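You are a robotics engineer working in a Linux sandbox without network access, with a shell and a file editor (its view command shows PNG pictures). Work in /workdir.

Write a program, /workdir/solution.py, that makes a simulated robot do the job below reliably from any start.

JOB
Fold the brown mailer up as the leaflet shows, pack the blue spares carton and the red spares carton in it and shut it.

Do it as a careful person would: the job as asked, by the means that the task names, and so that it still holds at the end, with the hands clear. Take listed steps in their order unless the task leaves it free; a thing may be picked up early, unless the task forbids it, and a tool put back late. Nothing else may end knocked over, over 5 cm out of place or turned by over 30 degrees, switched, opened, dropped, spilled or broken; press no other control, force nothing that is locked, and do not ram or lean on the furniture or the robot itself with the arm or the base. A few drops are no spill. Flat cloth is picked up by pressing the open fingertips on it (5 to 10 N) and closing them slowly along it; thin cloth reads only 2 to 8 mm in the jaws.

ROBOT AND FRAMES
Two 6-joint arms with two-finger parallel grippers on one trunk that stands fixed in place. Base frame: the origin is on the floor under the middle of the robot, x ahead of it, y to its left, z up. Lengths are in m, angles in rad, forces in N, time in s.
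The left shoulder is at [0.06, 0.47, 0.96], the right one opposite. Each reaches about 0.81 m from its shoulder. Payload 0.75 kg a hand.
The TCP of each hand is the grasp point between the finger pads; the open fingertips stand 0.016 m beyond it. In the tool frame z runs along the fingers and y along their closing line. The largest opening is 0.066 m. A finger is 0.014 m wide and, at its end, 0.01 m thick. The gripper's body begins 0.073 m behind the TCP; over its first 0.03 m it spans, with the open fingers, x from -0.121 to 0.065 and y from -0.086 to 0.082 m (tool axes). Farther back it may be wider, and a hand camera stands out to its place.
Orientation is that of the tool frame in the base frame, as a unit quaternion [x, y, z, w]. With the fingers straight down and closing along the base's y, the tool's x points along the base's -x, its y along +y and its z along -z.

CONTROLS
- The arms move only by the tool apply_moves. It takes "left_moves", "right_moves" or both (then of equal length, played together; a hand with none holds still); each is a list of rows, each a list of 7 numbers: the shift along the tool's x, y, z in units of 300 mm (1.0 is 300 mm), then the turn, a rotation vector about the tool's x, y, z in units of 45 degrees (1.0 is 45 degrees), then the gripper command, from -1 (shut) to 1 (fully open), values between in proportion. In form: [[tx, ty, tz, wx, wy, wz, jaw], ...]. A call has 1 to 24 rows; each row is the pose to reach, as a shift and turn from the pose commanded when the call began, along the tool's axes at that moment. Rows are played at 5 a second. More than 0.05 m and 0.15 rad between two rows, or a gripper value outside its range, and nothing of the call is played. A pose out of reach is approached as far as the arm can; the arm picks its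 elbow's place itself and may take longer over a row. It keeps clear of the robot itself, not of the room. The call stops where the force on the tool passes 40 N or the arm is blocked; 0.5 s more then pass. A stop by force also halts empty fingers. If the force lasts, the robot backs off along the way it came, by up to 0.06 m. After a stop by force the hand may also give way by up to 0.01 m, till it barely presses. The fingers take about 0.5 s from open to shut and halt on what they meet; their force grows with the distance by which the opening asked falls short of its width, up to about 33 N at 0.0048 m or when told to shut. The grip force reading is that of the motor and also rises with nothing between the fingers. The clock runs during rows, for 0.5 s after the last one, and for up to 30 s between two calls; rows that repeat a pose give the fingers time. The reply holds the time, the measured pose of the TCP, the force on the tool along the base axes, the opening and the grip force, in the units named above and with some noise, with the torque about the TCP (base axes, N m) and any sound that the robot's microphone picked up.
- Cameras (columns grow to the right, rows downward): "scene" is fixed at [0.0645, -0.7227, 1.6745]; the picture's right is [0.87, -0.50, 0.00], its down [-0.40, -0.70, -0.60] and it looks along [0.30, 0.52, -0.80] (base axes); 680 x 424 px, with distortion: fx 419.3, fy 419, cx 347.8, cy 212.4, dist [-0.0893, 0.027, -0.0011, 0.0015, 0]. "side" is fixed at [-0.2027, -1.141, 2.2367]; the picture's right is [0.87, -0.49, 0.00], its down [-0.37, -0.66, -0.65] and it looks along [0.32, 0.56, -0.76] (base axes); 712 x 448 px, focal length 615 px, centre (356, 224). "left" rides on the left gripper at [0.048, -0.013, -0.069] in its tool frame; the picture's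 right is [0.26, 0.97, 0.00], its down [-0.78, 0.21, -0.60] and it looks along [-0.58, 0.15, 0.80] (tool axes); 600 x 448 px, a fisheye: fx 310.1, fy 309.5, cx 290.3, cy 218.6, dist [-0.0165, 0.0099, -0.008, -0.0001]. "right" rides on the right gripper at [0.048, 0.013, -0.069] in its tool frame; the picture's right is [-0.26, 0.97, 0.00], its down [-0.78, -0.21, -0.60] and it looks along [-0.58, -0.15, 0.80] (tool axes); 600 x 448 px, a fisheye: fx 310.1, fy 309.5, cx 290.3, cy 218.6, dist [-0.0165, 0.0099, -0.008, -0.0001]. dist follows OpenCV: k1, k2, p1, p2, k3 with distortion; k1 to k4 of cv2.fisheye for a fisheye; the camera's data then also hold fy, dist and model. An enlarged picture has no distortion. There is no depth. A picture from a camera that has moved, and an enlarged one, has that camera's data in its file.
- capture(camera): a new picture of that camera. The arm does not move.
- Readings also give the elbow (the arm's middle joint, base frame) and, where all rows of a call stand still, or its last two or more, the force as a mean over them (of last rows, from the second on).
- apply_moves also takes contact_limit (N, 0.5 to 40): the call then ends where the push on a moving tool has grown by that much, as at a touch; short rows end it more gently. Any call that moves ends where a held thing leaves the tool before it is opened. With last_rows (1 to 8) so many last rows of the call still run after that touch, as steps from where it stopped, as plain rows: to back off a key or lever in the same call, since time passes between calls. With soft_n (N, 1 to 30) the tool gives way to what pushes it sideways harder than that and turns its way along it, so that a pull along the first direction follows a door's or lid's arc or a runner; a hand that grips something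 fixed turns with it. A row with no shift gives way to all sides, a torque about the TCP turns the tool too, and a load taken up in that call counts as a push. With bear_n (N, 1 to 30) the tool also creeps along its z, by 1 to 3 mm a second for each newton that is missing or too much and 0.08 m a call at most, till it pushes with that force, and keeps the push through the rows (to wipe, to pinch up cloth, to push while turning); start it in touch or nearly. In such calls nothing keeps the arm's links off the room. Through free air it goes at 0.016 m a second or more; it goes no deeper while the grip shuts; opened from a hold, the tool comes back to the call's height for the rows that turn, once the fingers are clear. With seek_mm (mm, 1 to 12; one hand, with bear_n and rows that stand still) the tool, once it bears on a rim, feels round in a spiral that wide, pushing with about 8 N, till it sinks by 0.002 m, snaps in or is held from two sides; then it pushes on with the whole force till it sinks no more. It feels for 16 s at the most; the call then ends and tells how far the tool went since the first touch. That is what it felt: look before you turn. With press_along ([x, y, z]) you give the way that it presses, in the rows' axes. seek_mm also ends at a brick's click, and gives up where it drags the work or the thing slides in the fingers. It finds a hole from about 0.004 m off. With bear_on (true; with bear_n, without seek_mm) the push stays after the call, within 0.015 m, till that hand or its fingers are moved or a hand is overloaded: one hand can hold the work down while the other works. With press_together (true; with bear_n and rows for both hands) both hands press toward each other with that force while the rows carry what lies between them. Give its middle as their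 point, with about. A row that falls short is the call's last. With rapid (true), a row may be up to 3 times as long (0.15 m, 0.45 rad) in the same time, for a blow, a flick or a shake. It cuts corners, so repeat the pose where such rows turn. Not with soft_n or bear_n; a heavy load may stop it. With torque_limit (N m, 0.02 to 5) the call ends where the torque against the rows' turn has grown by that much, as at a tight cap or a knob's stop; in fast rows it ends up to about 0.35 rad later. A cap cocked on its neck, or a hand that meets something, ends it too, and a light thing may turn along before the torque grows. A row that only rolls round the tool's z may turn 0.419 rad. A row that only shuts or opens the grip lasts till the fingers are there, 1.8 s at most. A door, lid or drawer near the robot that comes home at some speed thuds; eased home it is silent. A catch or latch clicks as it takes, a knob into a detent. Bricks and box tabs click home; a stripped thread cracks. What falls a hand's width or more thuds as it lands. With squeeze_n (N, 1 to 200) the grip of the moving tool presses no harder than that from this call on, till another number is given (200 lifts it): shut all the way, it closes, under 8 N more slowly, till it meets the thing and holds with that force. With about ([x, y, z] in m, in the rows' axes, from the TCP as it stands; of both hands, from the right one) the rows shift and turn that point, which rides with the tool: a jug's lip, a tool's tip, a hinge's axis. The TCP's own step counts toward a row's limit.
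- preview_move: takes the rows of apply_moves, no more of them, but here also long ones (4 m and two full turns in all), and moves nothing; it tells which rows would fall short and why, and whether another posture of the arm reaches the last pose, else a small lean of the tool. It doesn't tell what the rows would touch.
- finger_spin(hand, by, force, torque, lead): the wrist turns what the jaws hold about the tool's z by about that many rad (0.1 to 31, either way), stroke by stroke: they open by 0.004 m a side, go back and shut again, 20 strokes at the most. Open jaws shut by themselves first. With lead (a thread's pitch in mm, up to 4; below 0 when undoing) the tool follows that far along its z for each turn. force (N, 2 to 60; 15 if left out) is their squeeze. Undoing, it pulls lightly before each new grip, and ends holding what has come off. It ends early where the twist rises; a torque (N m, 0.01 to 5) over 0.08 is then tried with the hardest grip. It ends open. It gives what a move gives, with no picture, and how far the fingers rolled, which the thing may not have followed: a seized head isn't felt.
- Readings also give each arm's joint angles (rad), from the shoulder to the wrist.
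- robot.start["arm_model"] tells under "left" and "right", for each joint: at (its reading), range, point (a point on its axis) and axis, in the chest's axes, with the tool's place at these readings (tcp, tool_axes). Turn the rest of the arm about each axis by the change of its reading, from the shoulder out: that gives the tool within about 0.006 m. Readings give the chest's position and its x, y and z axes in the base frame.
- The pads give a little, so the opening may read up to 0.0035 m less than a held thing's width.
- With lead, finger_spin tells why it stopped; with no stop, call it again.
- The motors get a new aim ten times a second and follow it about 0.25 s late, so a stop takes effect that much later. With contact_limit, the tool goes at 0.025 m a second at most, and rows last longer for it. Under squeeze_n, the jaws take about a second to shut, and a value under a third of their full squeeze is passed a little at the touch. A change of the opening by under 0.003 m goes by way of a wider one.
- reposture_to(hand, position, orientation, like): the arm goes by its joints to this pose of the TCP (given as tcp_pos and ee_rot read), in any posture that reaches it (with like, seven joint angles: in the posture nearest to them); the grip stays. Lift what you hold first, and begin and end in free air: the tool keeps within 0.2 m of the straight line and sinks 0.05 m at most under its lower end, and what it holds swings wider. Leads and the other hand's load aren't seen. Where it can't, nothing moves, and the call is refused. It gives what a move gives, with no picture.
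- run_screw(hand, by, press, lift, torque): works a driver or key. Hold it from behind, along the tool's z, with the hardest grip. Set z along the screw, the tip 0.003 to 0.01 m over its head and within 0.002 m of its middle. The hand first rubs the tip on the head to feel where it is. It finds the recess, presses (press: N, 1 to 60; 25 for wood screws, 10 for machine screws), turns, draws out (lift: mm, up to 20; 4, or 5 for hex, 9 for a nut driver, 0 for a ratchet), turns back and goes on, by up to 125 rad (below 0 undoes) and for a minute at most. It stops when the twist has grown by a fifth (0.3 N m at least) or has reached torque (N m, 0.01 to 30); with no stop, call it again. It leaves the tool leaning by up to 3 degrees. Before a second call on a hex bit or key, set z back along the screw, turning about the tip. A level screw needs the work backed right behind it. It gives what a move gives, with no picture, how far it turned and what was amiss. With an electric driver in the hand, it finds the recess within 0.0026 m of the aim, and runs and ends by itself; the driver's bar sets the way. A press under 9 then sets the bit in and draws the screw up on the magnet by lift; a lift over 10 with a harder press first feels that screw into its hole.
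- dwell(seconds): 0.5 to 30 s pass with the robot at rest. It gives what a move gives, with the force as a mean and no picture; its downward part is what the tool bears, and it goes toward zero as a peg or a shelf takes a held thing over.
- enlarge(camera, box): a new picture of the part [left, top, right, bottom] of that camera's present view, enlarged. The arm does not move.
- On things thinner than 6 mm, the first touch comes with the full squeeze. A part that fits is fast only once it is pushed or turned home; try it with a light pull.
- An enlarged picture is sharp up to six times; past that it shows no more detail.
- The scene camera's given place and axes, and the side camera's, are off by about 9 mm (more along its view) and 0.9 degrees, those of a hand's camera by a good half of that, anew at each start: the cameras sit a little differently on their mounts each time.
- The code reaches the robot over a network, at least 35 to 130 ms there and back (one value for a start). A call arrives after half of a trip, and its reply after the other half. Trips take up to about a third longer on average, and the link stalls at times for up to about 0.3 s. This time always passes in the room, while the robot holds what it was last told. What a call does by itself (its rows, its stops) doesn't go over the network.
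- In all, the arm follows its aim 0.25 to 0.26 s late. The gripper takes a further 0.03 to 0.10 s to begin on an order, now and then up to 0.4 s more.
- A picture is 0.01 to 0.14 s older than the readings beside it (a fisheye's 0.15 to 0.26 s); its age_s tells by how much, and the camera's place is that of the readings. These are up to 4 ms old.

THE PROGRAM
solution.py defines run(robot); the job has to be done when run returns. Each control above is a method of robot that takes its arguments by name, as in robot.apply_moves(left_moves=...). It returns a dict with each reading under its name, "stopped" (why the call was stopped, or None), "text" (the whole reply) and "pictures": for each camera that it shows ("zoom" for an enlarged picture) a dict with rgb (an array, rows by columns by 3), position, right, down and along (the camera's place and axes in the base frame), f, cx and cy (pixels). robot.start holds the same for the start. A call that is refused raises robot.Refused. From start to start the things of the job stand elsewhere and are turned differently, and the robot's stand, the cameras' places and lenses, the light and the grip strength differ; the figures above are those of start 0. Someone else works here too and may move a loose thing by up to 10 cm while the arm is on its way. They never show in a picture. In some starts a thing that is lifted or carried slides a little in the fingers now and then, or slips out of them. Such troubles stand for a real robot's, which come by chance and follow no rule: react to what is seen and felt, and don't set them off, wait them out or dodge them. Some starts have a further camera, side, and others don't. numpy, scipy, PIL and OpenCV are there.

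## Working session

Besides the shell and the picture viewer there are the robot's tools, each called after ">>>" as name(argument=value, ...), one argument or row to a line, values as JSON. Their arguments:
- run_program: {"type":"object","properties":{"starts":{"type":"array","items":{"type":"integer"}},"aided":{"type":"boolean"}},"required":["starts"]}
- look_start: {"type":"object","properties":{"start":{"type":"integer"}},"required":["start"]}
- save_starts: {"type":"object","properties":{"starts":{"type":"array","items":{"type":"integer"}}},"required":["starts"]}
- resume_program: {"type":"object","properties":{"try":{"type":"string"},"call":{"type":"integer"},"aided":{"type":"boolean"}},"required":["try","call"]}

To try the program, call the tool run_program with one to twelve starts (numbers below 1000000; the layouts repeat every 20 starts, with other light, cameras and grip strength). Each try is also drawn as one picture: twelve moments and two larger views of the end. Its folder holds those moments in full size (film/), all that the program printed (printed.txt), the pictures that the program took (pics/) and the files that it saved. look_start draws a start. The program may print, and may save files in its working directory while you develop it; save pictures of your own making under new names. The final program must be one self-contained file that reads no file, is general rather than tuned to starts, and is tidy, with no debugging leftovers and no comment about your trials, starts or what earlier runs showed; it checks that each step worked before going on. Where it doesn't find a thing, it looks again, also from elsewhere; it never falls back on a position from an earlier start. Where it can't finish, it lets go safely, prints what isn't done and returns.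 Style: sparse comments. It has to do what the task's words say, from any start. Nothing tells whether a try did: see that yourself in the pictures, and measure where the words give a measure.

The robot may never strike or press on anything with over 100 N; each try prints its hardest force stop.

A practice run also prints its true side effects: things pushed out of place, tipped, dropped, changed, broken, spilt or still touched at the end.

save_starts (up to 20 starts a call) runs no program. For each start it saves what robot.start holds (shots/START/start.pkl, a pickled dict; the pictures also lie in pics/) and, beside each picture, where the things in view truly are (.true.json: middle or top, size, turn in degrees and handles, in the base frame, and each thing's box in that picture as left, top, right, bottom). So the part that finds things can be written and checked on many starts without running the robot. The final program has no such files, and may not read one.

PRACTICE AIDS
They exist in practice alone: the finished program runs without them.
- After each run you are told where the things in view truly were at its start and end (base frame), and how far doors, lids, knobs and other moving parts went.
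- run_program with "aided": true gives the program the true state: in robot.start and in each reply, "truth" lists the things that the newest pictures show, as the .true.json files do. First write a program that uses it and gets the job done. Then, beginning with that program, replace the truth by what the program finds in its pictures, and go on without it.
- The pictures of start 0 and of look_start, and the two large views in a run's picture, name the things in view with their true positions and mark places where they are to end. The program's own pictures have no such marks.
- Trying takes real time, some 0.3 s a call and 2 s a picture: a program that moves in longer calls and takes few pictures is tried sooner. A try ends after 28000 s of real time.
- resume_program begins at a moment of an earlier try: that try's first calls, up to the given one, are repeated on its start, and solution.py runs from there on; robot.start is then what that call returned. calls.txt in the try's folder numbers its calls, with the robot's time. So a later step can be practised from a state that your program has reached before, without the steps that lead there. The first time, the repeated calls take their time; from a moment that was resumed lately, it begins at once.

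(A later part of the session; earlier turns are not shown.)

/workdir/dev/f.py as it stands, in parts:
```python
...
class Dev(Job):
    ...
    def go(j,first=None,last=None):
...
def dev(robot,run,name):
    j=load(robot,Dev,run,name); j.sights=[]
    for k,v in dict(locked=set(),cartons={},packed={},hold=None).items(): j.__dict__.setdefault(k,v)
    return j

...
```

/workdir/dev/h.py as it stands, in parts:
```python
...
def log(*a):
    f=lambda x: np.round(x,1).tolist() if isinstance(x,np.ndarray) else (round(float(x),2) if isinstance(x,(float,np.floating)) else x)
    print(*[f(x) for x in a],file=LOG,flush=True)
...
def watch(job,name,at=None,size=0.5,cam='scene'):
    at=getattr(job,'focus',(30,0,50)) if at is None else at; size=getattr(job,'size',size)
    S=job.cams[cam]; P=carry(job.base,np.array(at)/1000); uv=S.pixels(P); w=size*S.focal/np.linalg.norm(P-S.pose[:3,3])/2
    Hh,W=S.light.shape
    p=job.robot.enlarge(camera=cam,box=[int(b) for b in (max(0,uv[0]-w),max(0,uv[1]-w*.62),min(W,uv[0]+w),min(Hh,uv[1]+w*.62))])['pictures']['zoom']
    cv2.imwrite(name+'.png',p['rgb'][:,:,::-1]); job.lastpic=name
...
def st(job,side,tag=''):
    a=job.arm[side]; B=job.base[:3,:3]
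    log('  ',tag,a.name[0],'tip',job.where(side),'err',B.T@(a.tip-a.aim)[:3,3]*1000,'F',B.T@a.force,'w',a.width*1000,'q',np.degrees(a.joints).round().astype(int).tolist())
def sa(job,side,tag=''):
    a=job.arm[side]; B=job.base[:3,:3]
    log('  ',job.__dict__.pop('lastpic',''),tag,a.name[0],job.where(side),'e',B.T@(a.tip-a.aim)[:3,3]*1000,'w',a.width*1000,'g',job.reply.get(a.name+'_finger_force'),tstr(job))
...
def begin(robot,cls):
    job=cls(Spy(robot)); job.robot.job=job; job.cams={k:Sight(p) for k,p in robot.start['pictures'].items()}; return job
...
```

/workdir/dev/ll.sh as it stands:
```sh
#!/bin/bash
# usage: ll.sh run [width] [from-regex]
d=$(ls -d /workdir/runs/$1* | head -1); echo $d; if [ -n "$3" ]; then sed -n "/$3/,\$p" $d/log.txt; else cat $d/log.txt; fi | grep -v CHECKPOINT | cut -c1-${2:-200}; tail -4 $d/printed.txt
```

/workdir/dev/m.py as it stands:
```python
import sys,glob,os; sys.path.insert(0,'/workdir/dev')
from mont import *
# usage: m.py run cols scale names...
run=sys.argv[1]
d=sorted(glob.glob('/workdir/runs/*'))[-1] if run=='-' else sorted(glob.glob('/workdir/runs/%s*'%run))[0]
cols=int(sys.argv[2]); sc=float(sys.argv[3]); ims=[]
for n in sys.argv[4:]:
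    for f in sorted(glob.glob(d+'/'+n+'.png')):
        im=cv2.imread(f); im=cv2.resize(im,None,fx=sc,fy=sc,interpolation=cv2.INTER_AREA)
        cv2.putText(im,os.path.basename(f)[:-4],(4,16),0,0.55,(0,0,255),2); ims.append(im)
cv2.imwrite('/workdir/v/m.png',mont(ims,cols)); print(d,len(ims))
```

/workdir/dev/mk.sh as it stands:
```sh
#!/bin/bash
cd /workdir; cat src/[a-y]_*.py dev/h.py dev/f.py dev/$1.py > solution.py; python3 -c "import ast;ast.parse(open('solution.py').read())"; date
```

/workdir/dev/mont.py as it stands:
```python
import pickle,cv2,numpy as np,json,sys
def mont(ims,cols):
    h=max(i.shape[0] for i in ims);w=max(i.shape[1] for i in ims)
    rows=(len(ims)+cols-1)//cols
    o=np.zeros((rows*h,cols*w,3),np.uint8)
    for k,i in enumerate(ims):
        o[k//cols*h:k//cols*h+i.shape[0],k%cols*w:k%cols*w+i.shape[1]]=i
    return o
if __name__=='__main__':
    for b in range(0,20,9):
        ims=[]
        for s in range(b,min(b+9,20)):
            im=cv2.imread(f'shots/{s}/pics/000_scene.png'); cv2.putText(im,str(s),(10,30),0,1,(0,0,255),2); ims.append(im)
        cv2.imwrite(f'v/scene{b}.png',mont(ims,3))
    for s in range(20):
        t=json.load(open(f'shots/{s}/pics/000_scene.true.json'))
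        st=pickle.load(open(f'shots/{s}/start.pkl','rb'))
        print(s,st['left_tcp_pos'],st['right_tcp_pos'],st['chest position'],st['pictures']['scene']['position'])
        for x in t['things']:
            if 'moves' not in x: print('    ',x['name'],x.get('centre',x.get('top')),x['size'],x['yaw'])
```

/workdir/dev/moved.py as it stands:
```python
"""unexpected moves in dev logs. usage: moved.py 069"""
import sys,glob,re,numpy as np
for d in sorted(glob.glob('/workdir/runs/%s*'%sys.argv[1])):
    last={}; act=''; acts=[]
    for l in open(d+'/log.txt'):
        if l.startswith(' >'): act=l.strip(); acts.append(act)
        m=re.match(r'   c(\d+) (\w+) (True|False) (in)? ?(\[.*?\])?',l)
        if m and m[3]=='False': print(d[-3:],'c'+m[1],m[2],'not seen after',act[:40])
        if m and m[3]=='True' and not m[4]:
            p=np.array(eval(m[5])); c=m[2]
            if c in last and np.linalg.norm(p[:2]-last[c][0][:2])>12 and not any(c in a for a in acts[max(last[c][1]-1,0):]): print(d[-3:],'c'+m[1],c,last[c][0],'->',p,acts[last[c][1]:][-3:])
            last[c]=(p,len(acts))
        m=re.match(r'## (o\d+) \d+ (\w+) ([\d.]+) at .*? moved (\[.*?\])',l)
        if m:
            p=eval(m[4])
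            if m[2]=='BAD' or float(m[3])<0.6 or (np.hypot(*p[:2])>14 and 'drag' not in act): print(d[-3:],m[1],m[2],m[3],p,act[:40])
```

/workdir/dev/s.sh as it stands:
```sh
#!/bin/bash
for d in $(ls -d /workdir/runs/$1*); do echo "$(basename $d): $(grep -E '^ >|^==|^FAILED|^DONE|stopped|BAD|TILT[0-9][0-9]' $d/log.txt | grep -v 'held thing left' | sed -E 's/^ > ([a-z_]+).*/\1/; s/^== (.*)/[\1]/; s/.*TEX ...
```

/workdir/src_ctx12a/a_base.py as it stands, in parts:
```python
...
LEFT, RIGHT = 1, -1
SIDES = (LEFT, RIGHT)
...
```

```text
truly, parts that move: brown mailer left outer wall turns from 90 (shut) to 0 (open) degrees: -0 at the start, -0.1 to 90.7 on the way, 89.6 at the end; brown mailer left back ear turns from 90 (shut) to 0 (open) degrees: 0 at the start, -18.2 to 166.6 on the way, 89.5 at the end; brown mailer back wall turns from 90 (shut) to 0 (open) degrees: -0 at the start, -0 to 144.4 on the way, 91.3 at the end; brown mailer left wall top turns from 90 (shut) to 0 (open) degrees: -0 at the start, -0.4 to 81.5 on the way, 80 at the end; brown mailer left front ear turns from 90 (shut) to 0 (open) degrees: -0 at the start, -27.9 to 167.4 on the way, 89.5 at the end; brown mailer front wall turns from 90 (shut) to 0 (open) degrees: 0 at the start, 0 to 147 on the way, 82.6 at the end; brown mailer left inner wall turns from 90 (shut) to 0 (open) degrees: -0 at the start, -0 to 107.5 on the way, 99.2 at the end; brown mailer left lid wing turns from 90 (shut) to 0 (open) degrees: 0 at the start, 0 to 172 on the way, 100.3 at the end

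start 434: the program ran to its end; ended at 675 s after 319 calls; force stops 4, the hardest at 40 N; side effects: none; picture: runs/070_start434/film.png
truly, at the start (base frame, m): brown mailer middle [0.394, 0.075, 0.741], turned 57.0 degrees; blue spares carton middle [0.564, -0.021, 0.748], turned 117.0 degrees; brown mailer inside top [0.39, 0.077, 0.743], turned 57.0 degrees; red spares carton middle [0.545, -0.152, 0.748], turned 12.0 degrees; brown mailer back wall middle [0.326, 0.119, 0.741], turned to -0.0 degrees (shut 90.0, open 0.0); brown mailer left inner wall middle [0.292, -0.081, 0.741], turned to 0.0 degrees (shut 90.0, open 0.0); brown mailer left wall top middle [0.309, -0.055, 0.741], turned to -0.0 degrees (shut 90.0, open 0.0); brown mailer lid middle [0.26, 0.162, 0.741], turned to -0.0 degrees (shut 90.0, open 0.0); brown mailer left front ear middle [0.399, -0.063, 0.741], turned to -0.0 degrees (shut 90.0, open 0.0); brown mailer left outer wall middle [0.327, -0.028, 0.741], turned to -0.0 degrees (shut 90.0, open 0.0); brown mailer right back ear middle [0.389, 0.212, 0.741], turned to 0.0 degrees (shut 90.0, open 0.0); brown mailer left back ear middle [0.266, 0.024, 0.741], turned to 0.0 degrees (shut 90.0, open 0.0); brown mailer right lid wing middle [0.316, 0.248, 0.741], turned to 0.0 degrees (shut 90.0, open 0.0); brown mailer left lid wing middle [0.204, 0.076, 0.741], turned to 0.0 degrees (shut 90.0, open 0.0); brown mailer right outer wall middle [0.461, 0.177, 0.741], turned to -0.0 degrees (shut 90.0, open 0.0); brown mailer front wall middle [0.461, 0.031, 0.741], turned to 0.0 degrees (shut 90.0, open 0.0)
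truly, at the end (base frame, m): brown mailer middle [0.372, 0.063, 0.743], turned -91.0 degrees; blue spares carton middle [0.596, -0.092, 0.748], turned 117.0 degrees; brown mailer inside top [0.376, 0.063, 0.744], turned -91.0 degrees; red spares carton middle [0.545, -0.152, 0.748], turned 12.0 degrees; brown mailer left lid wing middle [0.463, 0.164, 0.824], turned to -1.1 degrees (shut 90.0, open 0.0); brown mailer right lid wing middle [0.461, -0.042, 0.821], turned to -1.2 degrees (shut 90.0, open 0.0); brown mailer left front ear middle [0.313, 0.175, 0.771], turned to -13.0 degrees (shut 90.0, open 0.0); brown mailer left inner wall middle [0.374, 0.25, 0.745], turned to 0.1 degrees (shut 90.0, open 0.0); brown mailer right front ear middle [0.311, -0.049, 0.768], turned to -12.0 degrees (shut 90.0, open 0.0); brown mailer right inner wall middle [0.37, -0.123, 0.742], turned to 0.3 degrees (shut 90.0, open 0.0); brown mailer left wall top middle [0.373, 0.218, 0.744], turned to -0.1 degrees (shut 90.0, open 0.0); brown mailer right wall top middle [0.371, -0.092, 0.742], turned to -0.4 degrees (shut 90.0, open 0.0); brown mailer left outer wall middle [0.373, 0.186, 0.744], turned to -0.3 degrees (shut 90.0, open 0.0); brown mailer right outer wall middle [0.371, -0.059, 0.742], turned to 0.8 degrees (shut 90.0, open 0.0); brown mailer left back ear middle [0.449, 0.175, 0.756], turned to -7.9 degrees (shut 90.0, open 0.0); brown mailer right back ear middle [0.446, -0.05, 0.756], turned to 1.2 degrees (shut 90.0, open 0.0)
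truly, parts that move: brown mailer back wall turns from 90 (shut) to 0 (open) degrees: -0 at the start, -0 to 60.6 on the way, 32.1 at the end; brown mailer left inner wall turns from 90 (shut) to 0 (open) degrees: 0 at the start, 0 to 0.2 on the way, 0.1 at the end; brown mailer left wall top turns from 90 (shut) to 0 (open) degrees: -0 at the start, -0.1 to -0 on the way, -0.1 at the end; brown mailer lid turns from 90 (shut) to 0 (open) degrees: -0 at the start, -0.1 to 135.6 on the way, 70.4 at the end; brown mailer left front ear turns from 90 (shut) to 0 (open) degrees: -0 at the start, -27.9 to 0.7 on the way, -13 at the end; brown mailer left outer wall turns from 90 (shut) to 0 (open) degrees: -0 at the start, -0.3 to 1.2 on the way, -0.3 at the end; brown mailer right back ear turns from 90 (shut) to 0 (open) degrees: 0 at the start, 0 to 2.4 on the way, 1.2 at the end; brown mailer left back ear turns from 90 (shut) to 0 (open) degrees: 0 at the start, -30.3 to 3.4 on the way, -7.9 at the end
FAILED turn_in_ears an ear would not stay in
```

```bash
cd /workdir; dev/s.sh 070; python3 dev/moved.py 070
```

```text
070_start405:  [get_ready] slide_to [start_back] drag*2 lift_lid*2 [raise_front] drag lift_front*2 fold_front [raise_back] fold_back [turn_in_ears] shift fold_ear*4 [square_ends] right_wall*2 [lock_right] shift lift_side roll_side pinch_side [lock_left] lift_side roll_side pinch_side [pack] shift stow*2 [turn_in_wing] shift fold_wing [shut] fold_wing tuck_in shut_lid DONE t 953.4 calls 419
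070_start406:  [get_ready] slide_to find_carton slide_to [start_back] drag*4 lift_lid*2 [raise_front] drag lift_front fold_front [raise_back] fold_back [turn_in_ears] shift fold_ear*4 [square_ends] right_wall*2 [lock_right] shift lift_side*2 roll_side pinch_side [lock_left] lift_side roll_side pinch_side [pack] shift stow*2 [turn_in_wing] shift fold_wing [shut] fold_wing tuck_in shut_lid DONE t 996.9 calls 453
070_start407:  [get_ready] slide_to [start_back] drag*2 lift_lid*2 [raise_front] drag lift_front fold_front [raise_back] fold_back [turn_in_ears] shift fold_ear*4 [square_ends] right_wall*2 [lock_right] shift lift_side roll_side pinch_side [lock_left] lift_side roll_side pinch_side [pack] shift stow*2 [turn_in_wing] shift fold_wing [shut] fold_wing tuck_in shut_lid DONE t 929.7 calls 412
070_start408:  [get_ready] find_carton slide_to [start_back] drag*2 slide_to drag lift_lid*2 [raise_front] drag lift_front fold_front [raise_back] fold_back [turn_in_ears] shift fold_ear*4 [square_ends] right_wall*2 [lock_right] shift lift_side roll_side pinch_side [lock_left] lift_side roll_side pinch_side [pack] shift slide_to*2 stow slide_to*2 stow [turn_in_wing] shift fold_wing [shut] fold_wing tuck_in shut_lid DONE t 1047.7 calls 491
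070_start412:  [get_ready] slide_to [start_back] drag*2 lift_lid*2 [raise_front] drag lift_front fold_front <108 stopped in row 5 (left hand): the force on the tool passed i> drag fold_front [raise_back] fold_back [turn_in_ears] shift fold_ear*4 [square_ends] right_wall*2 [lock_right] shift lift_side roll_side pinch_side [lock_left] shift lift_side roll_side pinch_side [pack] shift stow slide_to stow [turn_in_wing] shift fold_wing [shut] fold_wing tuck_in shut_lid DONE t 1020.1 calls 466
070_start414:  [get_ready] slide_to [start_back] drag*6 lift_lid [raise_front] drag <112 stopped in row 4 (right hand): the force on the tool passed i> drag lift_front*2 fold_front [raise_back] fold_back [turn_in_ears] shift fold_ear*4 [square_ends] right_wall*2 [lock_right] shift lift_side roll_side pinch_side [lock_left] lift_side roll_side pinch_side [pack] shift stow slide_to stow [turn_in_wing] shift fold_wing [shut] fold_wing tuck_in shut_lid DONE t 1025.3 calls 475
070_start415:  [get_ready] [start_back] drag slide_to drag*2 lift_lid*2 [raise_front] drag <93 stopped in row 3 (left hand): the force on the tool passed i> drag lift_front fold_front [raise_back] fold_back [turn_in_ears] shift fold_ear*4 [square_ends] right_wall*2 [lock_right] lift_side roll_side pinch_side [lock_left] lift_side roll_side pinch_side [pack] shift stow slide_to stow [turn_in_wing] shift fold_wing [shut] fold_wing tuck_in shut_lid DONE t 962.2 calls 447
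070_start416:  [get_ready] slide_to*2 [start_back] drag*2 lift_lid*2 [raise_front] drag lift_front fold_front [raise_back] fold_back [turn_in_ears] shift fold_ear*4 [square_ends] right_wall*2 [lock_right] shift lift_side roll_side pinch_side [lock_left] shift lift_side roll_side pinch_side [pack] shift slide_to stow slide_to stow [turn_in_wing] shift fold_wing [shut] fold_wing tuck_in shut_lid DONE t 970.5 calls 460
070_start417:  [get_ready] [start_back] drag*7 lift_lid*2 [raise_front] drag*2 lift_front fold_front [raise_back] fold_back [turn_in_ears] slide_to shift fold_ear*4 [square_ends] right_wall*2 [lock_right] lift_side roll_side pinch_side [lock_left] lift_side*2 roll_side pinch_side [pack] shift slide_to stow slide_to stow [turn_in_wing] shift fold_wing [shut] fold_wing tuck_in shut_lid DONE t 1076.6 calls 484
070_start418:  [get_ready] slide_to [start_back] drag lift_lid*2 [raise_front] drag lift_front*2 fold_front [raise_back] fold_back [turn_in_ears] shift fold_ear*4 [square_ends] right_wall*2 [lock_right] shift lift_side*2 roll_side pinch_side [lock_left] shift lift_side roll_side pinch_side [pack] shift stow slide_to stow [turn_in_wing] shift fold_wing [shut] fold_wing tuck_in shut_lid DONE t 1009.2 calls 453
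070_start419:  [get_ready] [start_back] drag*2 lift_lid*2 [raise_front] drag lift_front fold_front [raise_back] fold_back [turn_in_ears] shift fold_ear*4 [square_ends] right_wall*2 [lock_right] shift lift_side roll_side pinch_side [lock_left] lift_side roll_side pinch_side [pack] shift stow slide_to stow [turn_in_wing] shift fold_wing [shut] fold_wing tuck_in shut_lid DONE t 910.6 calls 415
070_start434:  [get_ready] slide_to [start_back] drag*6 lift_lid [raise_front] drag lift_front fold_front <136 stopped in row 4 (left hand): the force on the tool passed i> fold_front [raise_back] fold_back [turn_in_ears] BAD:o051 BAD:o052 BAD:o053 shift*2 fold_ear BAD:o065 BAD:o066 shift fold_ear <258 stopped in row 18 (left hand): the force on the tool passed i> fold_ear <278 stopped in row 18 (left hand): the force on the tool passed i> fold_ear <298 stopped in row 18 (left hand): the force on the tool passed i> FAILED an ear would not stay in t 665.3
405 o106 OK 0.73 [-9, -15, 0] > shut_lid 1
406 c006 blue not seen after > slide_to blue -1 f5/l0 [436.0, -200.0]
406 o119 OK 0.65 [-13, -8, 0] > shut_lid 1
407 o105 OK 0.65 [-15, 1, 0] > shut_lid 1
408 c002 blue not seen after 
408 c003 blue not seen after > find_carton blue
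408 c010 blue not seen after > slide_to red -1 f34/l39 [604.0, -92.0]
408 c089 blue [594. -12. 153.] -> [568. -32. 303.] ['> lift_side 1', '> roll_side 1', '> pinch_side 1']
408 o130 OK 0.63 [-11, -20, -2] > shut_lid 1
414 o128 OK 0.70 [-12, -9, -2] > shut_lid 1
415 o115 OK 0.60 [-10, -10, -1] > shut_lid 1
417 c056 red [ 663. -172.   38.] -> [ 687. -162.  -14.] ['> lift_front', '> fold_front 146 8', '> fold_back 155 6']
417 o134 OK 0.58 [-9, 4, 1] > shut_lid 1
418 c034 red [ 651. -168.   45.] -> [ 654. -156.   74.] ['> lift_front', '> fold_front 146 8', '> fold_back 155 6']
434 o051 BAD 0.49 [0, 0, 0] > fold_back 155 6
434 o052 BAD 0.47 [0, 0, 0] > fold_back 155 6
434 o053 BAD 0.49 [0, 0, 0] > fold_back 155 6
434 o054 OK 0.51 [1, -1, 0] > fold_back 155 6
434 o057 OK 0.69 [24, 0, -2] > shift [370.0, 60.0, 0.0]
434 o065 BAD 0.49 [0, 0, 0] > fold_ear back 1 158 3
434 o066 BAD 0.49 [0, 0, 0] > fold_ear back 1 158 3
434 o067 OK 0.66 [-50, -10, 15] > fold_ear back 1 158 3
```

```bash
cd /workdir; dev/ll.sh 070_start434 210 '== start_back' | head -120
```

```text
/workdir/runs/070_start434
== start_back
   c008 blue True  [594.0, -98.0, 117.0] true None
   c009 red True  [544.0, -163.0, 16.0] true None
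 > drag [426.5, 87.0, 1610.2]
   w010 slid r [-64.3, 80.9, 3.8] e [1.6, 0.8, 0.8] w 0.1 g 25.2 
## o011 49 OK 0.83 at [408, 78, 132] moved [4, 3, 3]  
   c012 blue True  [594.0, -98.0, 117.0] true None
   c013 red True  [544.0, -163.0, 15.0] true None
 > drag [416.8, 87.9, 1354.0]
   w014 slid r [-54.5, 88.2, 3.8] e [2.9, 0.5, 0.8] w 0.0 g 25.3 
## o015 58 OK 0.85 at [421, 82, 117] moved [10, 1, 4]  
   c016 blue True  [593.0, -98.0, 117.0] true None
   c017 red True  [544.0, -163.0, 15.0] true None
 > drag [407.5, 91.2, 1093.6]
   w018 slid r [-89.7, 32.9, 7.1] e [-1.3, 0.6, 0.6] w 0.0 g 25.9 
## o019 67 OK 0.88 at [417, 84, 75] moved [9, -7, 12]  
   c020 blue True  [594.0, -98.0, 117.0] true None
   c021 red True  [544.0, -163.0, 17.0] true None
 > drag [389.4, 111.8, 353.9]
   w022 slid r [-82.8, 65.1, 4.9] e [-0.6, 6.1, 1.0] w 0.0 g 24.4 
## o023 76 OK 0.97 at [407, 90, 35] moved [17, -22, 14]  
   c024 blue True  [594.0, -97.0, 117.0] true None
   c025 red True  [541.0, -158.0, 372.0] true None
 > drag [355.0, 135.0, 349.1]
   w026 slid r [-58.4, -114.8, 4.8] e [-0.0, -0.9, 0.8] w 0.1 g 23.4 
## o027 85 OK 0.99 at [362, 125, 22] moved [7, -10, 2]  
   c028 blue True  [595.0, -98.0, 116.0] true None
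   c029 red True  [544.0, -163.0, 16.0] true None
 > drag [355.0, 135.0, 349.1]
   w030 slid r [-7.6, -175.0, 3.4] e [0.6, -3.3, 0.4] w 0.0 g 26.0 
## o031 94 OK 0.99 at [357, 131, 20] moved [2, -4, 0]  
## o032 97 OK 1.00 at [358, 133, 20] moved [1, 1, 0]  
 > lift_lid
   w032 touch l [269.1, 40.2, 1.4] e [-0.8, 0.2, 0.9] w 0.1 g 22.6 
   w033 stroke l [123.7, 39.6, 196.1] e [0.7, 0.9, -0.6] w 0.1 g 22.9 
## o034 105 OK 0.99 at [358, 133, 20] moved [0, 0, 0]  B=24
== raise_front
## o035 109 OK 0.97 at [358, 133, 20] moved [0, 0, 0]  B=24 Lid=3
   c036 blue True  [597.0, -101.0, 115.0] true None
   c037 red True  [544.0, -164.0, 17.0] true None
 > drag [385.0, 125.0, 349.1]
   w038 slid r [18.6, -197.6, 3.1] e [-3.6, 3.2, 0.1] w 0.0 g 25.4 
## o039 118 OK 0.98 at [379, 128, 21] moved [-6, 3, 1]  B=22 Lid=3 T=3
## o040 122 OK 0.99 at [379, 127, 21] moved [0, -1, 0]  B=22 Lid=3
 > lift_front
   w040 touch r [-117.2, -43.1, 1.2] e [0.7, -0.1, 0.7] w 0.0 g 23.2 
   w041 stroke r [-82.6, -46.4, 53.7] e [0.8, -3.4, -1.1] w 0.0 g 22.8 
## o042 132 OK 0.99 at [382, 127, 22] moved [3, 0, 1]  B=21 F=27 Lid=5
 > fold_front 146 8
   w042 touch r [-67.9, -70.5, 13.4] e [1.7, -3.9, -1.1] w 66.1 g 0.7 
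   TEXT 136 stopped in row 4 (left hand): the force on the tool passed its limit at 40 N (the readings are from after the stop); the commanded pose is now the measured one
   w043 STOPPED a move was cut short l [32.4, 0.6, 6.3] e [2.7, -0.5, -1.5] w 0.0 g 0.1 
   detour right [346.7, 36.7, 757.2]
   detour left [411.7, 139.9, 745.3]
## o044 152 OK 0.98 at [389, 127, 23] moved [7, 1, 0]  B=22 F=27 Lid=3 T=3
## o045 156 OK 0.99 at [389, 127, 23] moved [0, 0, 0]  B=21 F=27 Lid=4
 > fold_front 146 8
   w045 touch r [-67.8, -69.0, 13.3] e [1.6, -2.4, -1.3] w 65.9 g 0.1 
   w046 stroke r [-1.2, -70.3, 29.3] e [2.4, -9.8, -1.9] w 27.3 g 4.0 
## o047 168 OK 0.91 at [391, 127, 23] moved [2, 0, 1]  B=20 F=88 Lid=5 lFE=-12 rFE=-14
== raise_back
## o048 174 OK 0.97 at [391, 128, 23] moved [0, 1, 0]  B=22 F=88 Lid=3 lFE=-14 rFE=-13
 > fold_back 155 6
   w049 fold back l [42.5, -7.6, 45.7] e [27.4, -1.8, 21.8] w 0.0 g 25.3 
## o050 183 OK 0.66 at [389, 127, 24] moved [-2, -1, 1]  B=96 F=88 Lid=10 T=-8 lBE=-14 lFE=-15 rBE=-12 rFE=-13
== turn_in_ears
## o051 188 BAD 0.49 at [389, 127, 24] moved [0, 0, 0]  B=96 F=88 Lid=10 T=-8 lBE=-14 lFE=-15 rBE=-12 rFE=-13
## o052 192 BAD 0.47 at [389, 127, 24] moved [0, 0, 0]  B=96 F=88 Lid=10 T=-8 lBE=-14 lFE=-15 rBE=-12 rFE=-13
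## o053 196 BAD 0.49 at [389, 127, 24] moved [0, 0, 0]  B=96 F=88 Lid=10 T=-8 lBE=-14 lFE=-15 rBE=-12 rFE=-13
## o054 200 OK 0.51 at [390, 126, 24] moved [1, -1, 0]  B=81 F=88 Lid=15 lBE=-43 lFE=-14 rBE=12 rFE=-15
   c055 blue True  [595.0, -97.0, 117.0] true None
   c056 red True  [543.0, -157.0, 372.0] true None
 > shift [370.0, 60.0, 0.0]
   detour left [361.7, 349.3, 944.0]
   detour left [332.3, 113.9, 890.4]
## o057 209 OK 0.69 at [394, 60, -2] moved [24, 0, -2]  B=83 F=74 Lid=14 T=-3 lBE=-44 lFE=-14 rBE=12 rFE=-14
   c058 blue True  [593.0, -97.0, 117.0] true None
   c059 red True  [541.0, -157.0, 372.0] true None
 > shift [370.0, 60.0, 0.0]
## o060 217 OK 0.69 at [368, 61, 1] moved [-2, 1, 1]  B=76 F=75 Lid=18 T=12 lBE=-44 lFE=-14 rBE=12 rFE=-14
## o061 221 OK 0.71 at [368, 61, 1] moved [0, 0, 0]  B=75 F=75 Lid=18 T=18 lBE=-44 lFE=-14 rBE=12 rFE=-14
 > fold_ear back 1 158 3
   detour left [350.0, 260.0, 914.0]
   detour left [467.5, 215.2, 861.5]
   w062 ear l [52.7, 130.7, 27.9] e [10.9, 8.2, 3.4] w 0.1 g 26.1 
   w063 ear l [60.6, 99.0, 32.8] e [27.5, 26.2, 4.3] w 0.1 g 25.1 
   w064 ear l [70.8, 92.0, 33.5] e [30.4, 31.9, 0.9] w 0.1 g 25.7 
## o065 233 BAD 0.49 at [368, 61, 1] moved [0, 0, 0]  B=75 F=75 Lid=18 T=18 lBE=-44 lFE=-14 rBE=12 rFE=-14
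## o066 236 BAD 0.49 at [368, 61, 1] moved [0, 0, 0]  B=75 F=75 Lid=18 T=18 lBE=-44 lFE=-14 rBE=12 rFE=-14
## o067 239 OK 0.66 at [318, 51, 16] moved [-50, -10, 15]  B=56 F=81 Lid=27 T=44 lBE=-14 lFE=-15 rBE=22 rFE=-13
## o068 244 OK 0.64 at [319, 53, 16] moved [0, 2, 0]  B=46 F=82 Lid=41 T=42 lBE=-15 lFE=-14 rBE=26 rFE=-14
   c069 blue True  [593.0, -97.0, 117.0] true None
   c070 red True  [543.0, -162.0, 14.0] true None
 > shift [370.0, 60.0, 0.0]
## o071 253 OK 0.91 at [371, 58, -1] moved [1, -2, -1]  B=36 F=82 Lid=64 T=9 lBE=-6 lFE=-14 rFE=-13
## o072 257 OK 0.90 at [372, 58, -1] moved [0, 0, 0]  B=34 F=82 Lid=68 T=3 lBE=-6 lFE=-14 rFE=-13
 > fold_ear back 1 158 3
   TEXT 258 stopped in row 18 (left hand): the force on the tool passed its limit at 40 N (the readings are from after the stop); the commanded pose is now the measured one
   w073 STOPPED a move was cut short l [100.3, 161.2, 6.8] e [-0.0, 0.1, -0.1] w 0.3 g 0.1 
   detour left [473.4, 218.0, 745.8]
   detour right [371.0, -124.8, 743.5]
## o074 273 OK 0.93 at [371, 58, -1] moved [-1, 0, 0]  B=32 F=82 Lid=69 lBE=-5 lFE=-14 rFE=-13
## o075 277 OK 0.91 at [371, 58, -1] moved [0, 0, 0]  B=33 F=82 Lid=69 lBE=-5 lFE=-15 rFE=-13
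 > fold_ear back 1 158 3
   TEXT 278 stopped in row 18 (left hand): the force on the tool passed its limit at 40 N (the readings are from after the stop); the commanded pose is now the measured one
   w076 STOPPED a move was cut short l [100.9, 161.8, 6.8] e [-1.5, 0.5, 0.1] w 0.4 g 0.4 
   detour left [473.8, 218.5, 745.8]
   detour right [367.6, -125.3, 743.5]
## o077 293 OK 0.93 at [371, 59, -1] moved [0, 1, 0]  B=33 F=82 Lid=69 lBE=-5 lFE=-14 rFE=-13
## o078 297 OK 0.91 at [371, 59, -1] moved [0, 0, 0]  B=33 F=82 Lid=69 lBE=-5 lFE=-14 rFE=-13
 > fold_ear back 1 158 3
   TEXT 298 stopped in row 18 (left hand): the force on the tool passed its limit at 40 N (the readings are from after the stop); the commanded pose is now the measured one
   w079 STOPPED a move was cut short l [97.1, 164.6, 6.9] e [0.0, 0.1, -0.1] w 0.1 g 0.2 
   detour left [470.2, 222.3, 745.9]
   detour right [368.9, -123.2, 743.7]
## o080 313 OK 0.91 at [370, 59, -1] moved [0, 0, 0]  B=32 F=82 Lid=69 lBE=-5 lFE=-14 rFE=-13
FAILED an ear would not stay in t 665.3
   detour left [352.0, 260.4, 918.5]
   detour right [349.3, -140.4, 916.5]
```

```bash
cd /workdir; python3 dev/m.py 070_start434 3 0.8 'w04[2-9]*' 'w05[01]*' 'o050*'; grep -h 'fold back' runs/070*/log.txt runs/069*/log.txt | cut -c1-120; for s in 412 414 415; do grep -B4 -A3 'force on the tool passed' runs/070_start$s/log.txt | cut -c1-170; done
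```

```text
/workdir/runs/070_start434 11
   w034 fold back l [12.4, -10.2, 34.3] e [-2.6, -4.4, 10.4] w 0.1 g 25.4 
   w045 fold back l [14.2, -9.5, 34.2] e [-0.8, -3.8, 10.3] w 0.1 g 23.5 
   w032 fold back l [14.4, -9.5, 33.6] e [-0.7, -3.8, 9.7] w 0.3 g 22.6 
   w042 fold back l [16.2, -9.0, 33.6] e [1.2, -3.3, 9.7] w 0.1 g 21.4 
   w039 fold back l [15.6, -8.9, 33.7] e [0.5, -3.2, 9.8] w 0.4 g 15.9 
   w052 fold back l [15.2, -8.7, 33.2] e [0.2, -2.9, 9.3] w 0.0 g 25.9 
   w040 fold back l [15.7, -7.0, 33.1] e [0.7, -1.2, 9.2] w 0.0 g 25.7 
   w036 fold back l [15.4, -9.2, 33.9] e [0.3, -3.5, 10.0] w 0.1 g 25.2 
   w052 fold back l [15.0, -9.1, 32.8] e [-0.1, -3.3, 8.9] w 0.0 g 25.9 
   w030 fold back l [16.6, -6.8, 32.7] e [1.6, -1.1, 8.8] w 0.0 g 25.5 
   w028 fold back l [14.9, -7.8, 34.0] e [-0.2, -2.1, 10.1] w 0.1 g 22.6 
   w049 fold back l [42.5, -7.6, 45.7] e [27.4, -1.8, 21.8] w 0.0 g 25.3 
   w030 fold back l [13.7, -9.1, 33.9] e [-1.3, -3.3, 10.0] w 0.0 g 25.7 
   w026 fold back l [12.9, -9.7, 33.1] e [-2.2, -3.9, 9.2] w 0.0 g 25.7 
   w032 fold back l [16.6, -9.5, 33.8] e [1.6, -3.7, 9.9] w 0.1 g 25.9 
   w038 fold back l [14.4, -7.2, 33.0] e [-0.6, -1.5, 9.1] w 0.0 g 25.9 
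   w032 fold back l [8.5, -10.2, 36.6] e [-6.6, -4.5, 12.7] w 0.0 g 22.5 
   w044 fold back l [15.1, -8.3, 33.7] e [0.1, -2.5, 9.8] w 0.0 g 16.8 
   w028 fold back l [15.8, -8.2, 32.9] e [0.8, -2.4, 9.0] w 0.1 g 25.7 
   w034 fold back l [15.5, -9.4, 33.4] e [0.4, -3.7, 9.5] w 0.0 g 25.2 
   w032 fold back l [15.3, -8.6, 32.7] e [0.2, -2.9, 8.8] w 0.0 g 26.0 
   w030 fold back l [14.6, -9.2, 34.0] e [-0.4, -3.4, 10.1] w 0.0 g 23.2 
   w027 stroke r [-83.1, -46.5, 53.3] e [0.3, -3.5, -1.4] w 0.0 g 15.3 
## o028 104 OK 0.98 at [381, 129, 383] moved [3, 0, 2]  B=23 F=25 Lid=3
 > fold_front 146 8
   w028 touch r [-68.6, -69.1, 11.7] e [1.6, -2.4, -1.3] w 65.8 g 0.3 
   TEXT 108 stopped in row 5 (left hand): the force on the tool passed its limit at 40 N (the readings are from after the stop); the commanded pose is now the measured on
   w029 STOPPED a move was cut short l [33.3, -1.9, 5.7] e [4.4, -1.8, -2.2] w 0.4 g 0.0 
   detour right [346.6, 41.6, 760.9]
   detour left [412.4, 140.2, 746.7]
## o035 109 OK 0.95 at [356, 135, 20] moved [0, 0, 0]  B=24
   c036 blue True  [593.0, -97.0, 117.0] true None
   c037 red True  [544.0, -163.0, 17.0] true None
 > drag [385.0, 125.0, 349.1]
   TEXT 112 stopped in row 4 (right hand): the force on the tool passed its limit at 40 N (the readings are from after the stop); the commanded pose is now the measured o
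   w038 STOPPED a move was cut short l [-84.2, 62.9, 4.5] e [0.0, 0.0, 0.0] w 0.0 g 26.1 
   detour left [255.8, 165.7, 743.4]
   detour right [425.8, -40.4, 742.5]
## o025 90 OK 0.98 at [358, 138, 379] moved [0, 1, 0]  B=23
   c026 blue True  [532.0, -107.0, 291.0] true None
   c027 red True  [617.0, -95.0, 201.0] true None
 > drag [385.0, 125.0, 349.1]
   TEXT 93 stopped in row 3 (left hand): the force on the tool passed its limit at 40 N (the readings are from after the stop); the commanded pose is now the measured one
   w028 STOPPED a move was cut short l [2.3, 182.3, 3.2] e [0.0, 0.0, 0.0] w 0.2 g 0.9 
   detour right [422.4, -37.3, 743.9]
   detour left [301.0, 311.4, 743.7]
```

View /workdir/v/m.png

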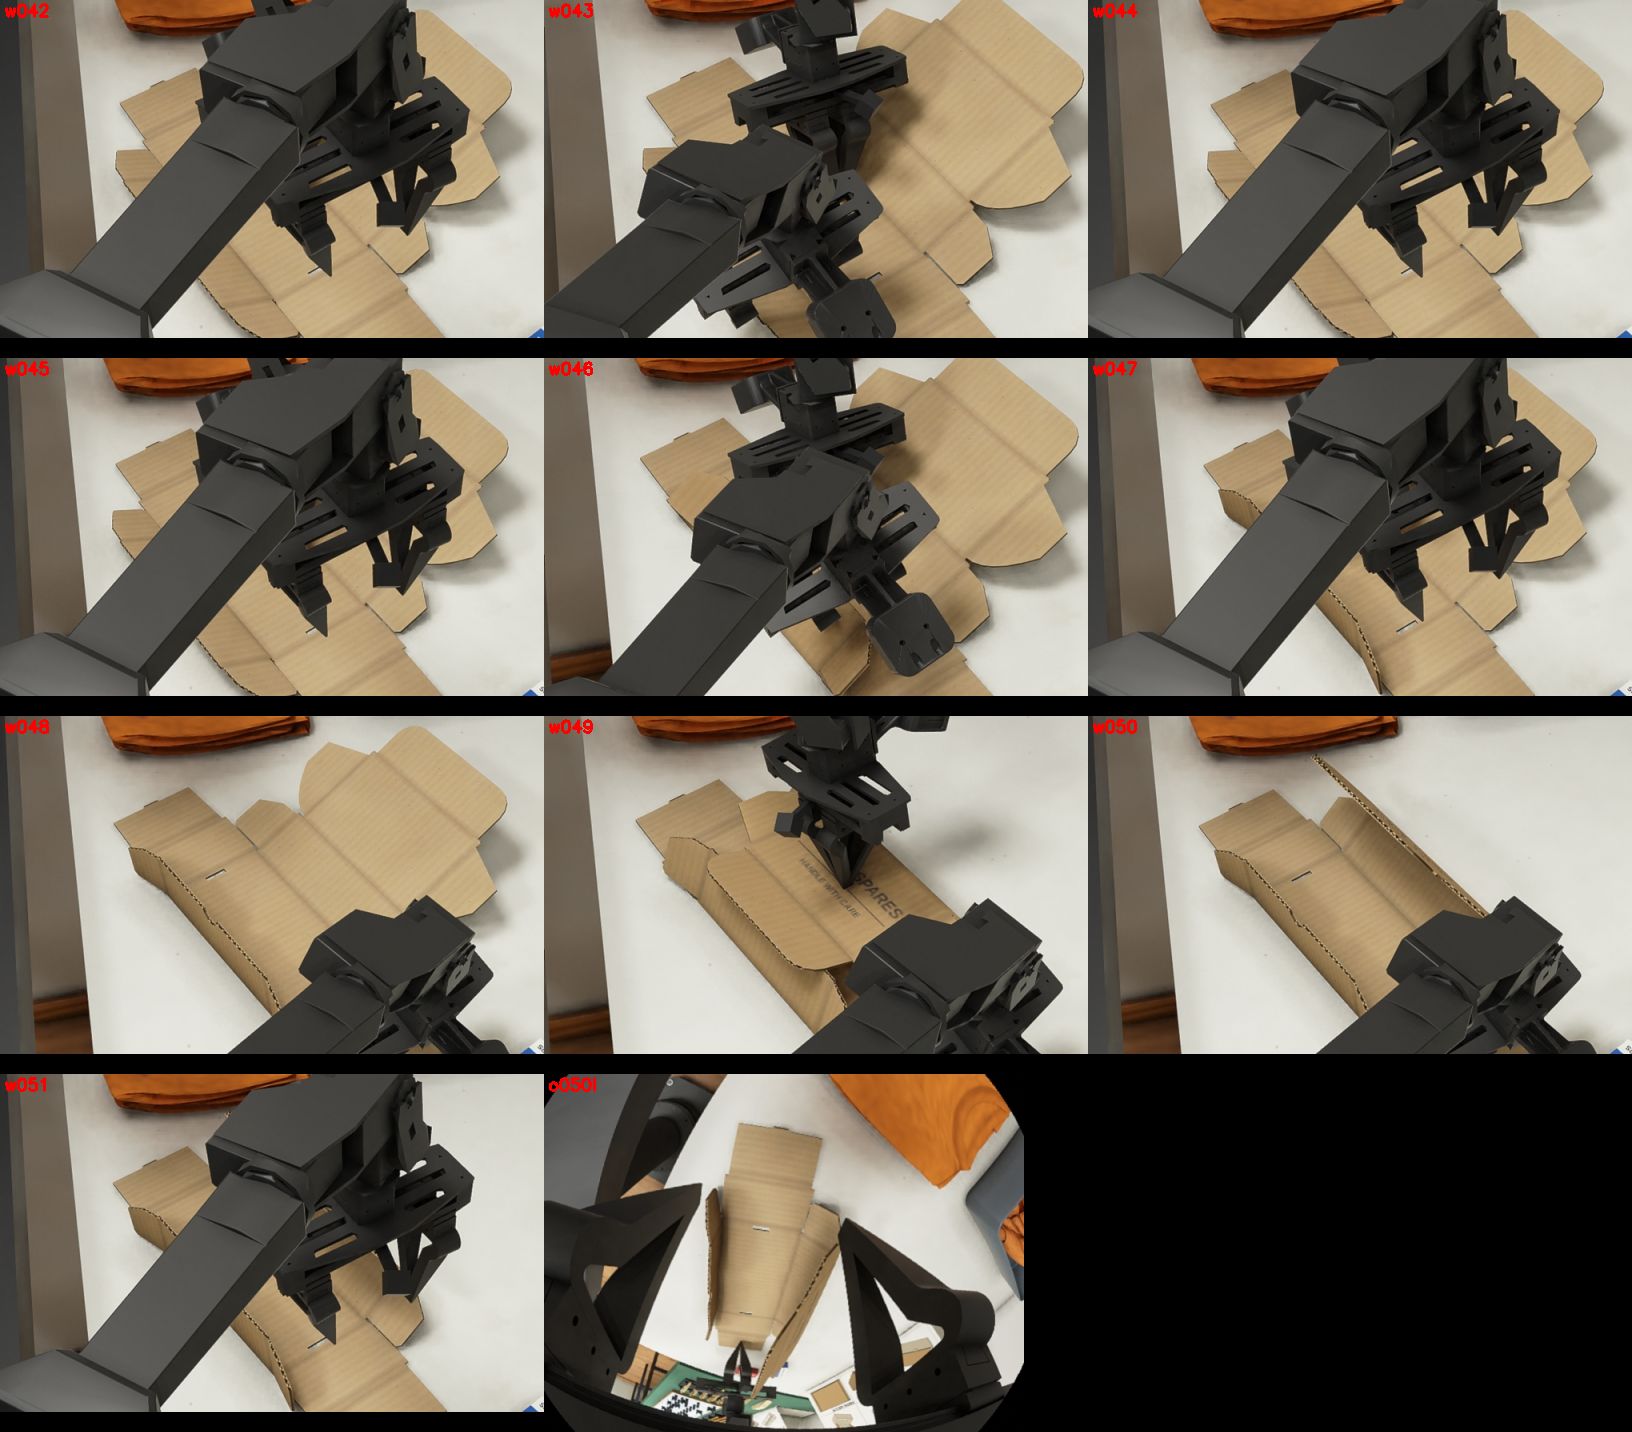

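```bash
cd /workdir; grep CHECKPOINT runs/070_start434/log.txt; sed -n '170,180p' runs/070_start434/calls.txt | cut -c1-220; cat > dev/y3.py <<'E'
def run(robot):
    j=dev(robot,'070_start434','raise_back'); mv=j.move; fb=j.fold_back
    def slow(ways,carrying=False):
        w=ways.get(LEFT,[])
        if len(w)<20: return mv(ways,carrying)
        for k in range(0,24,2):
            mv({LEFT:w[k:k+2]}); j.k+=1; watch(j,'w%03d'%j.k,at=(110,0,70),size=.42,cam='side' if 'side' in j.cams else 'scene'); st(j,LEFT,'k%d'%k)
        return mv({LEFT:w[24:]})
    def fold_back(*a):
        j.move=slow; fb(*a); j.move=mv
    j.fold_back=fold_back
    j.go('raise_back','raise_back')
E
dev/mk.sh y3
```

```text
CHECKPOINT start_back call 40 t 57.4
CHECKPOINT raise_front call 105 t 193.6
CHECKPOINT raise_back call 168 t 339.4
CHECKPOINT turn_in_ears call 183 t 386.7
170 349.3 s apply_moves
171 354.9 s apply_moves
172 359.1 s apply_moves
173 359.2 s enlarge
174 359.4 s capture
175 364.0 s apply_moves
176 369.6 s apply_moves
177 375.0 s apply_moves
178 378.0 s apply_moves
179 378.1 s enlarge
180 381.8 s apply_moves
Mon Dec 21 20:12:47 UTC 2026
```

>>> resume_program(
  try="070_start434",
  call=168,
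)

```text
start 434: the program ran to its end; ended at 522 s after 92 calls; force stops 1, the hardest at 40 N; side effects: none; picture: runs/071_start434/film.png
truly, at the start (base frame, m): brown mailer middle [0.394, 0.075, 0.741], turned 57.0 degrees; blue spares carton middle [0.564, -0.021, 0.748], turned 117.0 degrees; brown mailer inside top [0.39, 0.077, 0.743], turned 57.0 degrees; red spares carton middle [0.545, -0.152, 0.748], turned 12.0 degrees; brown mailer back wall middle [0.326, 0.119, 0.741], turned to -0.0 degrees (shut 90.0, open 0.0); brown mailer left inner wall middle [0.292, -0.081, 0.741], turned to 0.0 degrees (shut 90.0, open 0.0); brown mailer left wall top middle [0.309, -0.055, 0.741], turned to -0.0 degrees (shut 90.0, open 0.0); brown mailer lid middle [0.26, 0.162, 0.741], turned to -0.0 degrees (shut 90.0, open 0.0); brown mailer left front ear middle [0.399, -0.063, 0.741], turned to -0.0 degrees (shut 90.0, open 0.0); brown mailer left outer wall middle [0.327, -0.028, 0.741], turned to -0.0 degrees (shut 90.0, open 0.0); brown mailer right back ear middle [0.389, 0.212, 0.741], turned to 0.0 degrees (shut 90.0, open 0.0); brown mailer left back ear middle [0.266, 0.024, 0.741], turned to 0.0 degrees (shut 90.0, open 0.0); brown mailer right lid wing middle [0.316, 0.248, 0.741], turned to 0.0 degrees (shut 90.0, open 0.0); brown mailer left lid wing middle [0.204, 0.076, 0.741], turned to 0.0 degrees (shut 90.0, open 0.0); brown mailer right outer wall middle [0.461, 0.177, 0.741], turned to -0.0 degrees (shut 90.0, open 0.0); brown mailer front wall middle [0.461, 0.031, 0.741], turned to 0.0 degrees (shut 90.0, open 0.0)
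truly, at the end (base frame, m): brown mailer middle [0.386, 0.129, 0.742], turned -70.0 degrees; blue spares carton middle [0.596, -0.091, 0.748], turned 116.0 degrees; brown mailer inside top [0.39, 0.131, 0.743], turned -70.0 degrees; red spares carton middle [0.545, -0.152, 0.748], turned 12.0 degrees; brown mailer right front ear middle [0.365, 0.005, 0.769], turned to -26.1 degrees (shut 90.0, open 0.0); brown mailer left front ear middle [0.29, 0.212, 0.769], turned to -26.1 degrees (shut 90.0, open 0.0); brown mailer left inner wall middle [0.323, 0.304, 0.742], turned to 0.1 degrees (shut 90.0, open 0.0); brown mailer right inner wall middle [0.449, -0.046, 0.742], turned to 0.3 degrees (shut 90.0, open 0.0); brown mailer left wall top middle [0.333, 0.275, 0.742], turned to -0.2 degrees (shut 90.0, open 0.0); brown mailer right wall top middle [0.438, -0.017, 0.742], turned to -0.3 degrees (shut 90.0, open 0.0); brown mailer left outer wall middle [0.344, 0.244, 0.742], turned to 0.2 degrees (shut 90.0, open 0.0); brown mailer right outer wall middle [0.427, 0.014, 0.742], turned to -0.0 degrees (shut 90.0, open 0.0); brown mailer left back ear middle [0.422, 0.262, 0.742], turned to 0.5 degrees (shut 90.0, open 0.0); brown mailer right back ear middle [0.498, 0.05, 0.742], turned to 0.6 degrees (shut 90.0, open 0.0); brown mailer front wall middle [0.337, 0.112, 0.77], turned to 88.9 degrees (shut 90.0, open 0.0); folded orange t-shirt middle [0.385, 0.495, 0.771], turned -89.0 degrees
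truly, parts that move: brown mailer back wall turns from 90 (shut) to 0 (open) degrees: -0 at the start, -0 to 0.6 on the way, 0 at the end; brown mailer left inner wall turns from 90 (shut) to 0 (open) degrees: 0 at the start, 0 to 0.4 on the way, 0.1 at the end; brown mailer left wall top turns from 90 (shut) to 0 (open) degrees: -0 at the start, -0.3 to -0 on the way, -0.2 at the end; brown mailer lid turns from 90 (shut) to 0 (open) degrees: -0 at the start, -0.1 to 5.9 on the way, 5.9 at the end; brown mailer left front ear turns from 90 (shut) to 0 (open) degrees: -0 at the start, -50.3 to 0.6 on the way, -26.1 at the end; brown mailer left outer wall turns from 90 (shut) to 0 (open) degrees: -0 at the start, -0 to 0.5 on the way, 0.2 at the end; brown mailer right back ear turns from 90 (shut) to 0 (open) degrees: 0 at the start, 0 to 0.6 on the way, 0.6 at the end; brown mailer left back ear turns from 90 (shut) to 0 (open) degrees: 0 at the start, 0 to 0.5 on the way, 0.5 at the end
FAILED raise_back the back wall would not stand
```

```bash
cd /workdir; cat > dev/y3.py <<'E'
def run(robot):
    j=begin(robot,Dev); mv=j.move; fb=j.fold_back
    def slow(ways,carrying=False):
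        w=ways.get(LEFT,[])
        if len(w)<20: return mv(ways,carrying)
        for k in range(0,27,3):
            mv({LEFT:w[k:k+3]}); j.k+=1; watch(j,'w%03d'%j.k,at=(90,0,70),size=.5); sa(j,LEFT,'k%d'%k)
        return mv({LEFT:w[27:]})
    def fold_back(*a):
        j.move=slow; fb(*a); j.move=mv
    j.fold_back=fold_back
    tr=j.trace
    def trace(side,tag,pic=False):
        tr(side,tag,pic); log('      F',*[np.round(j.arm[s].force) for s in SIDES])
    j.trace=trace
    j.go(None,'raise_back')
E
dev/mk.sh y3
```

```text
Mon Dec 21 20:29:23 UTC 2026
```

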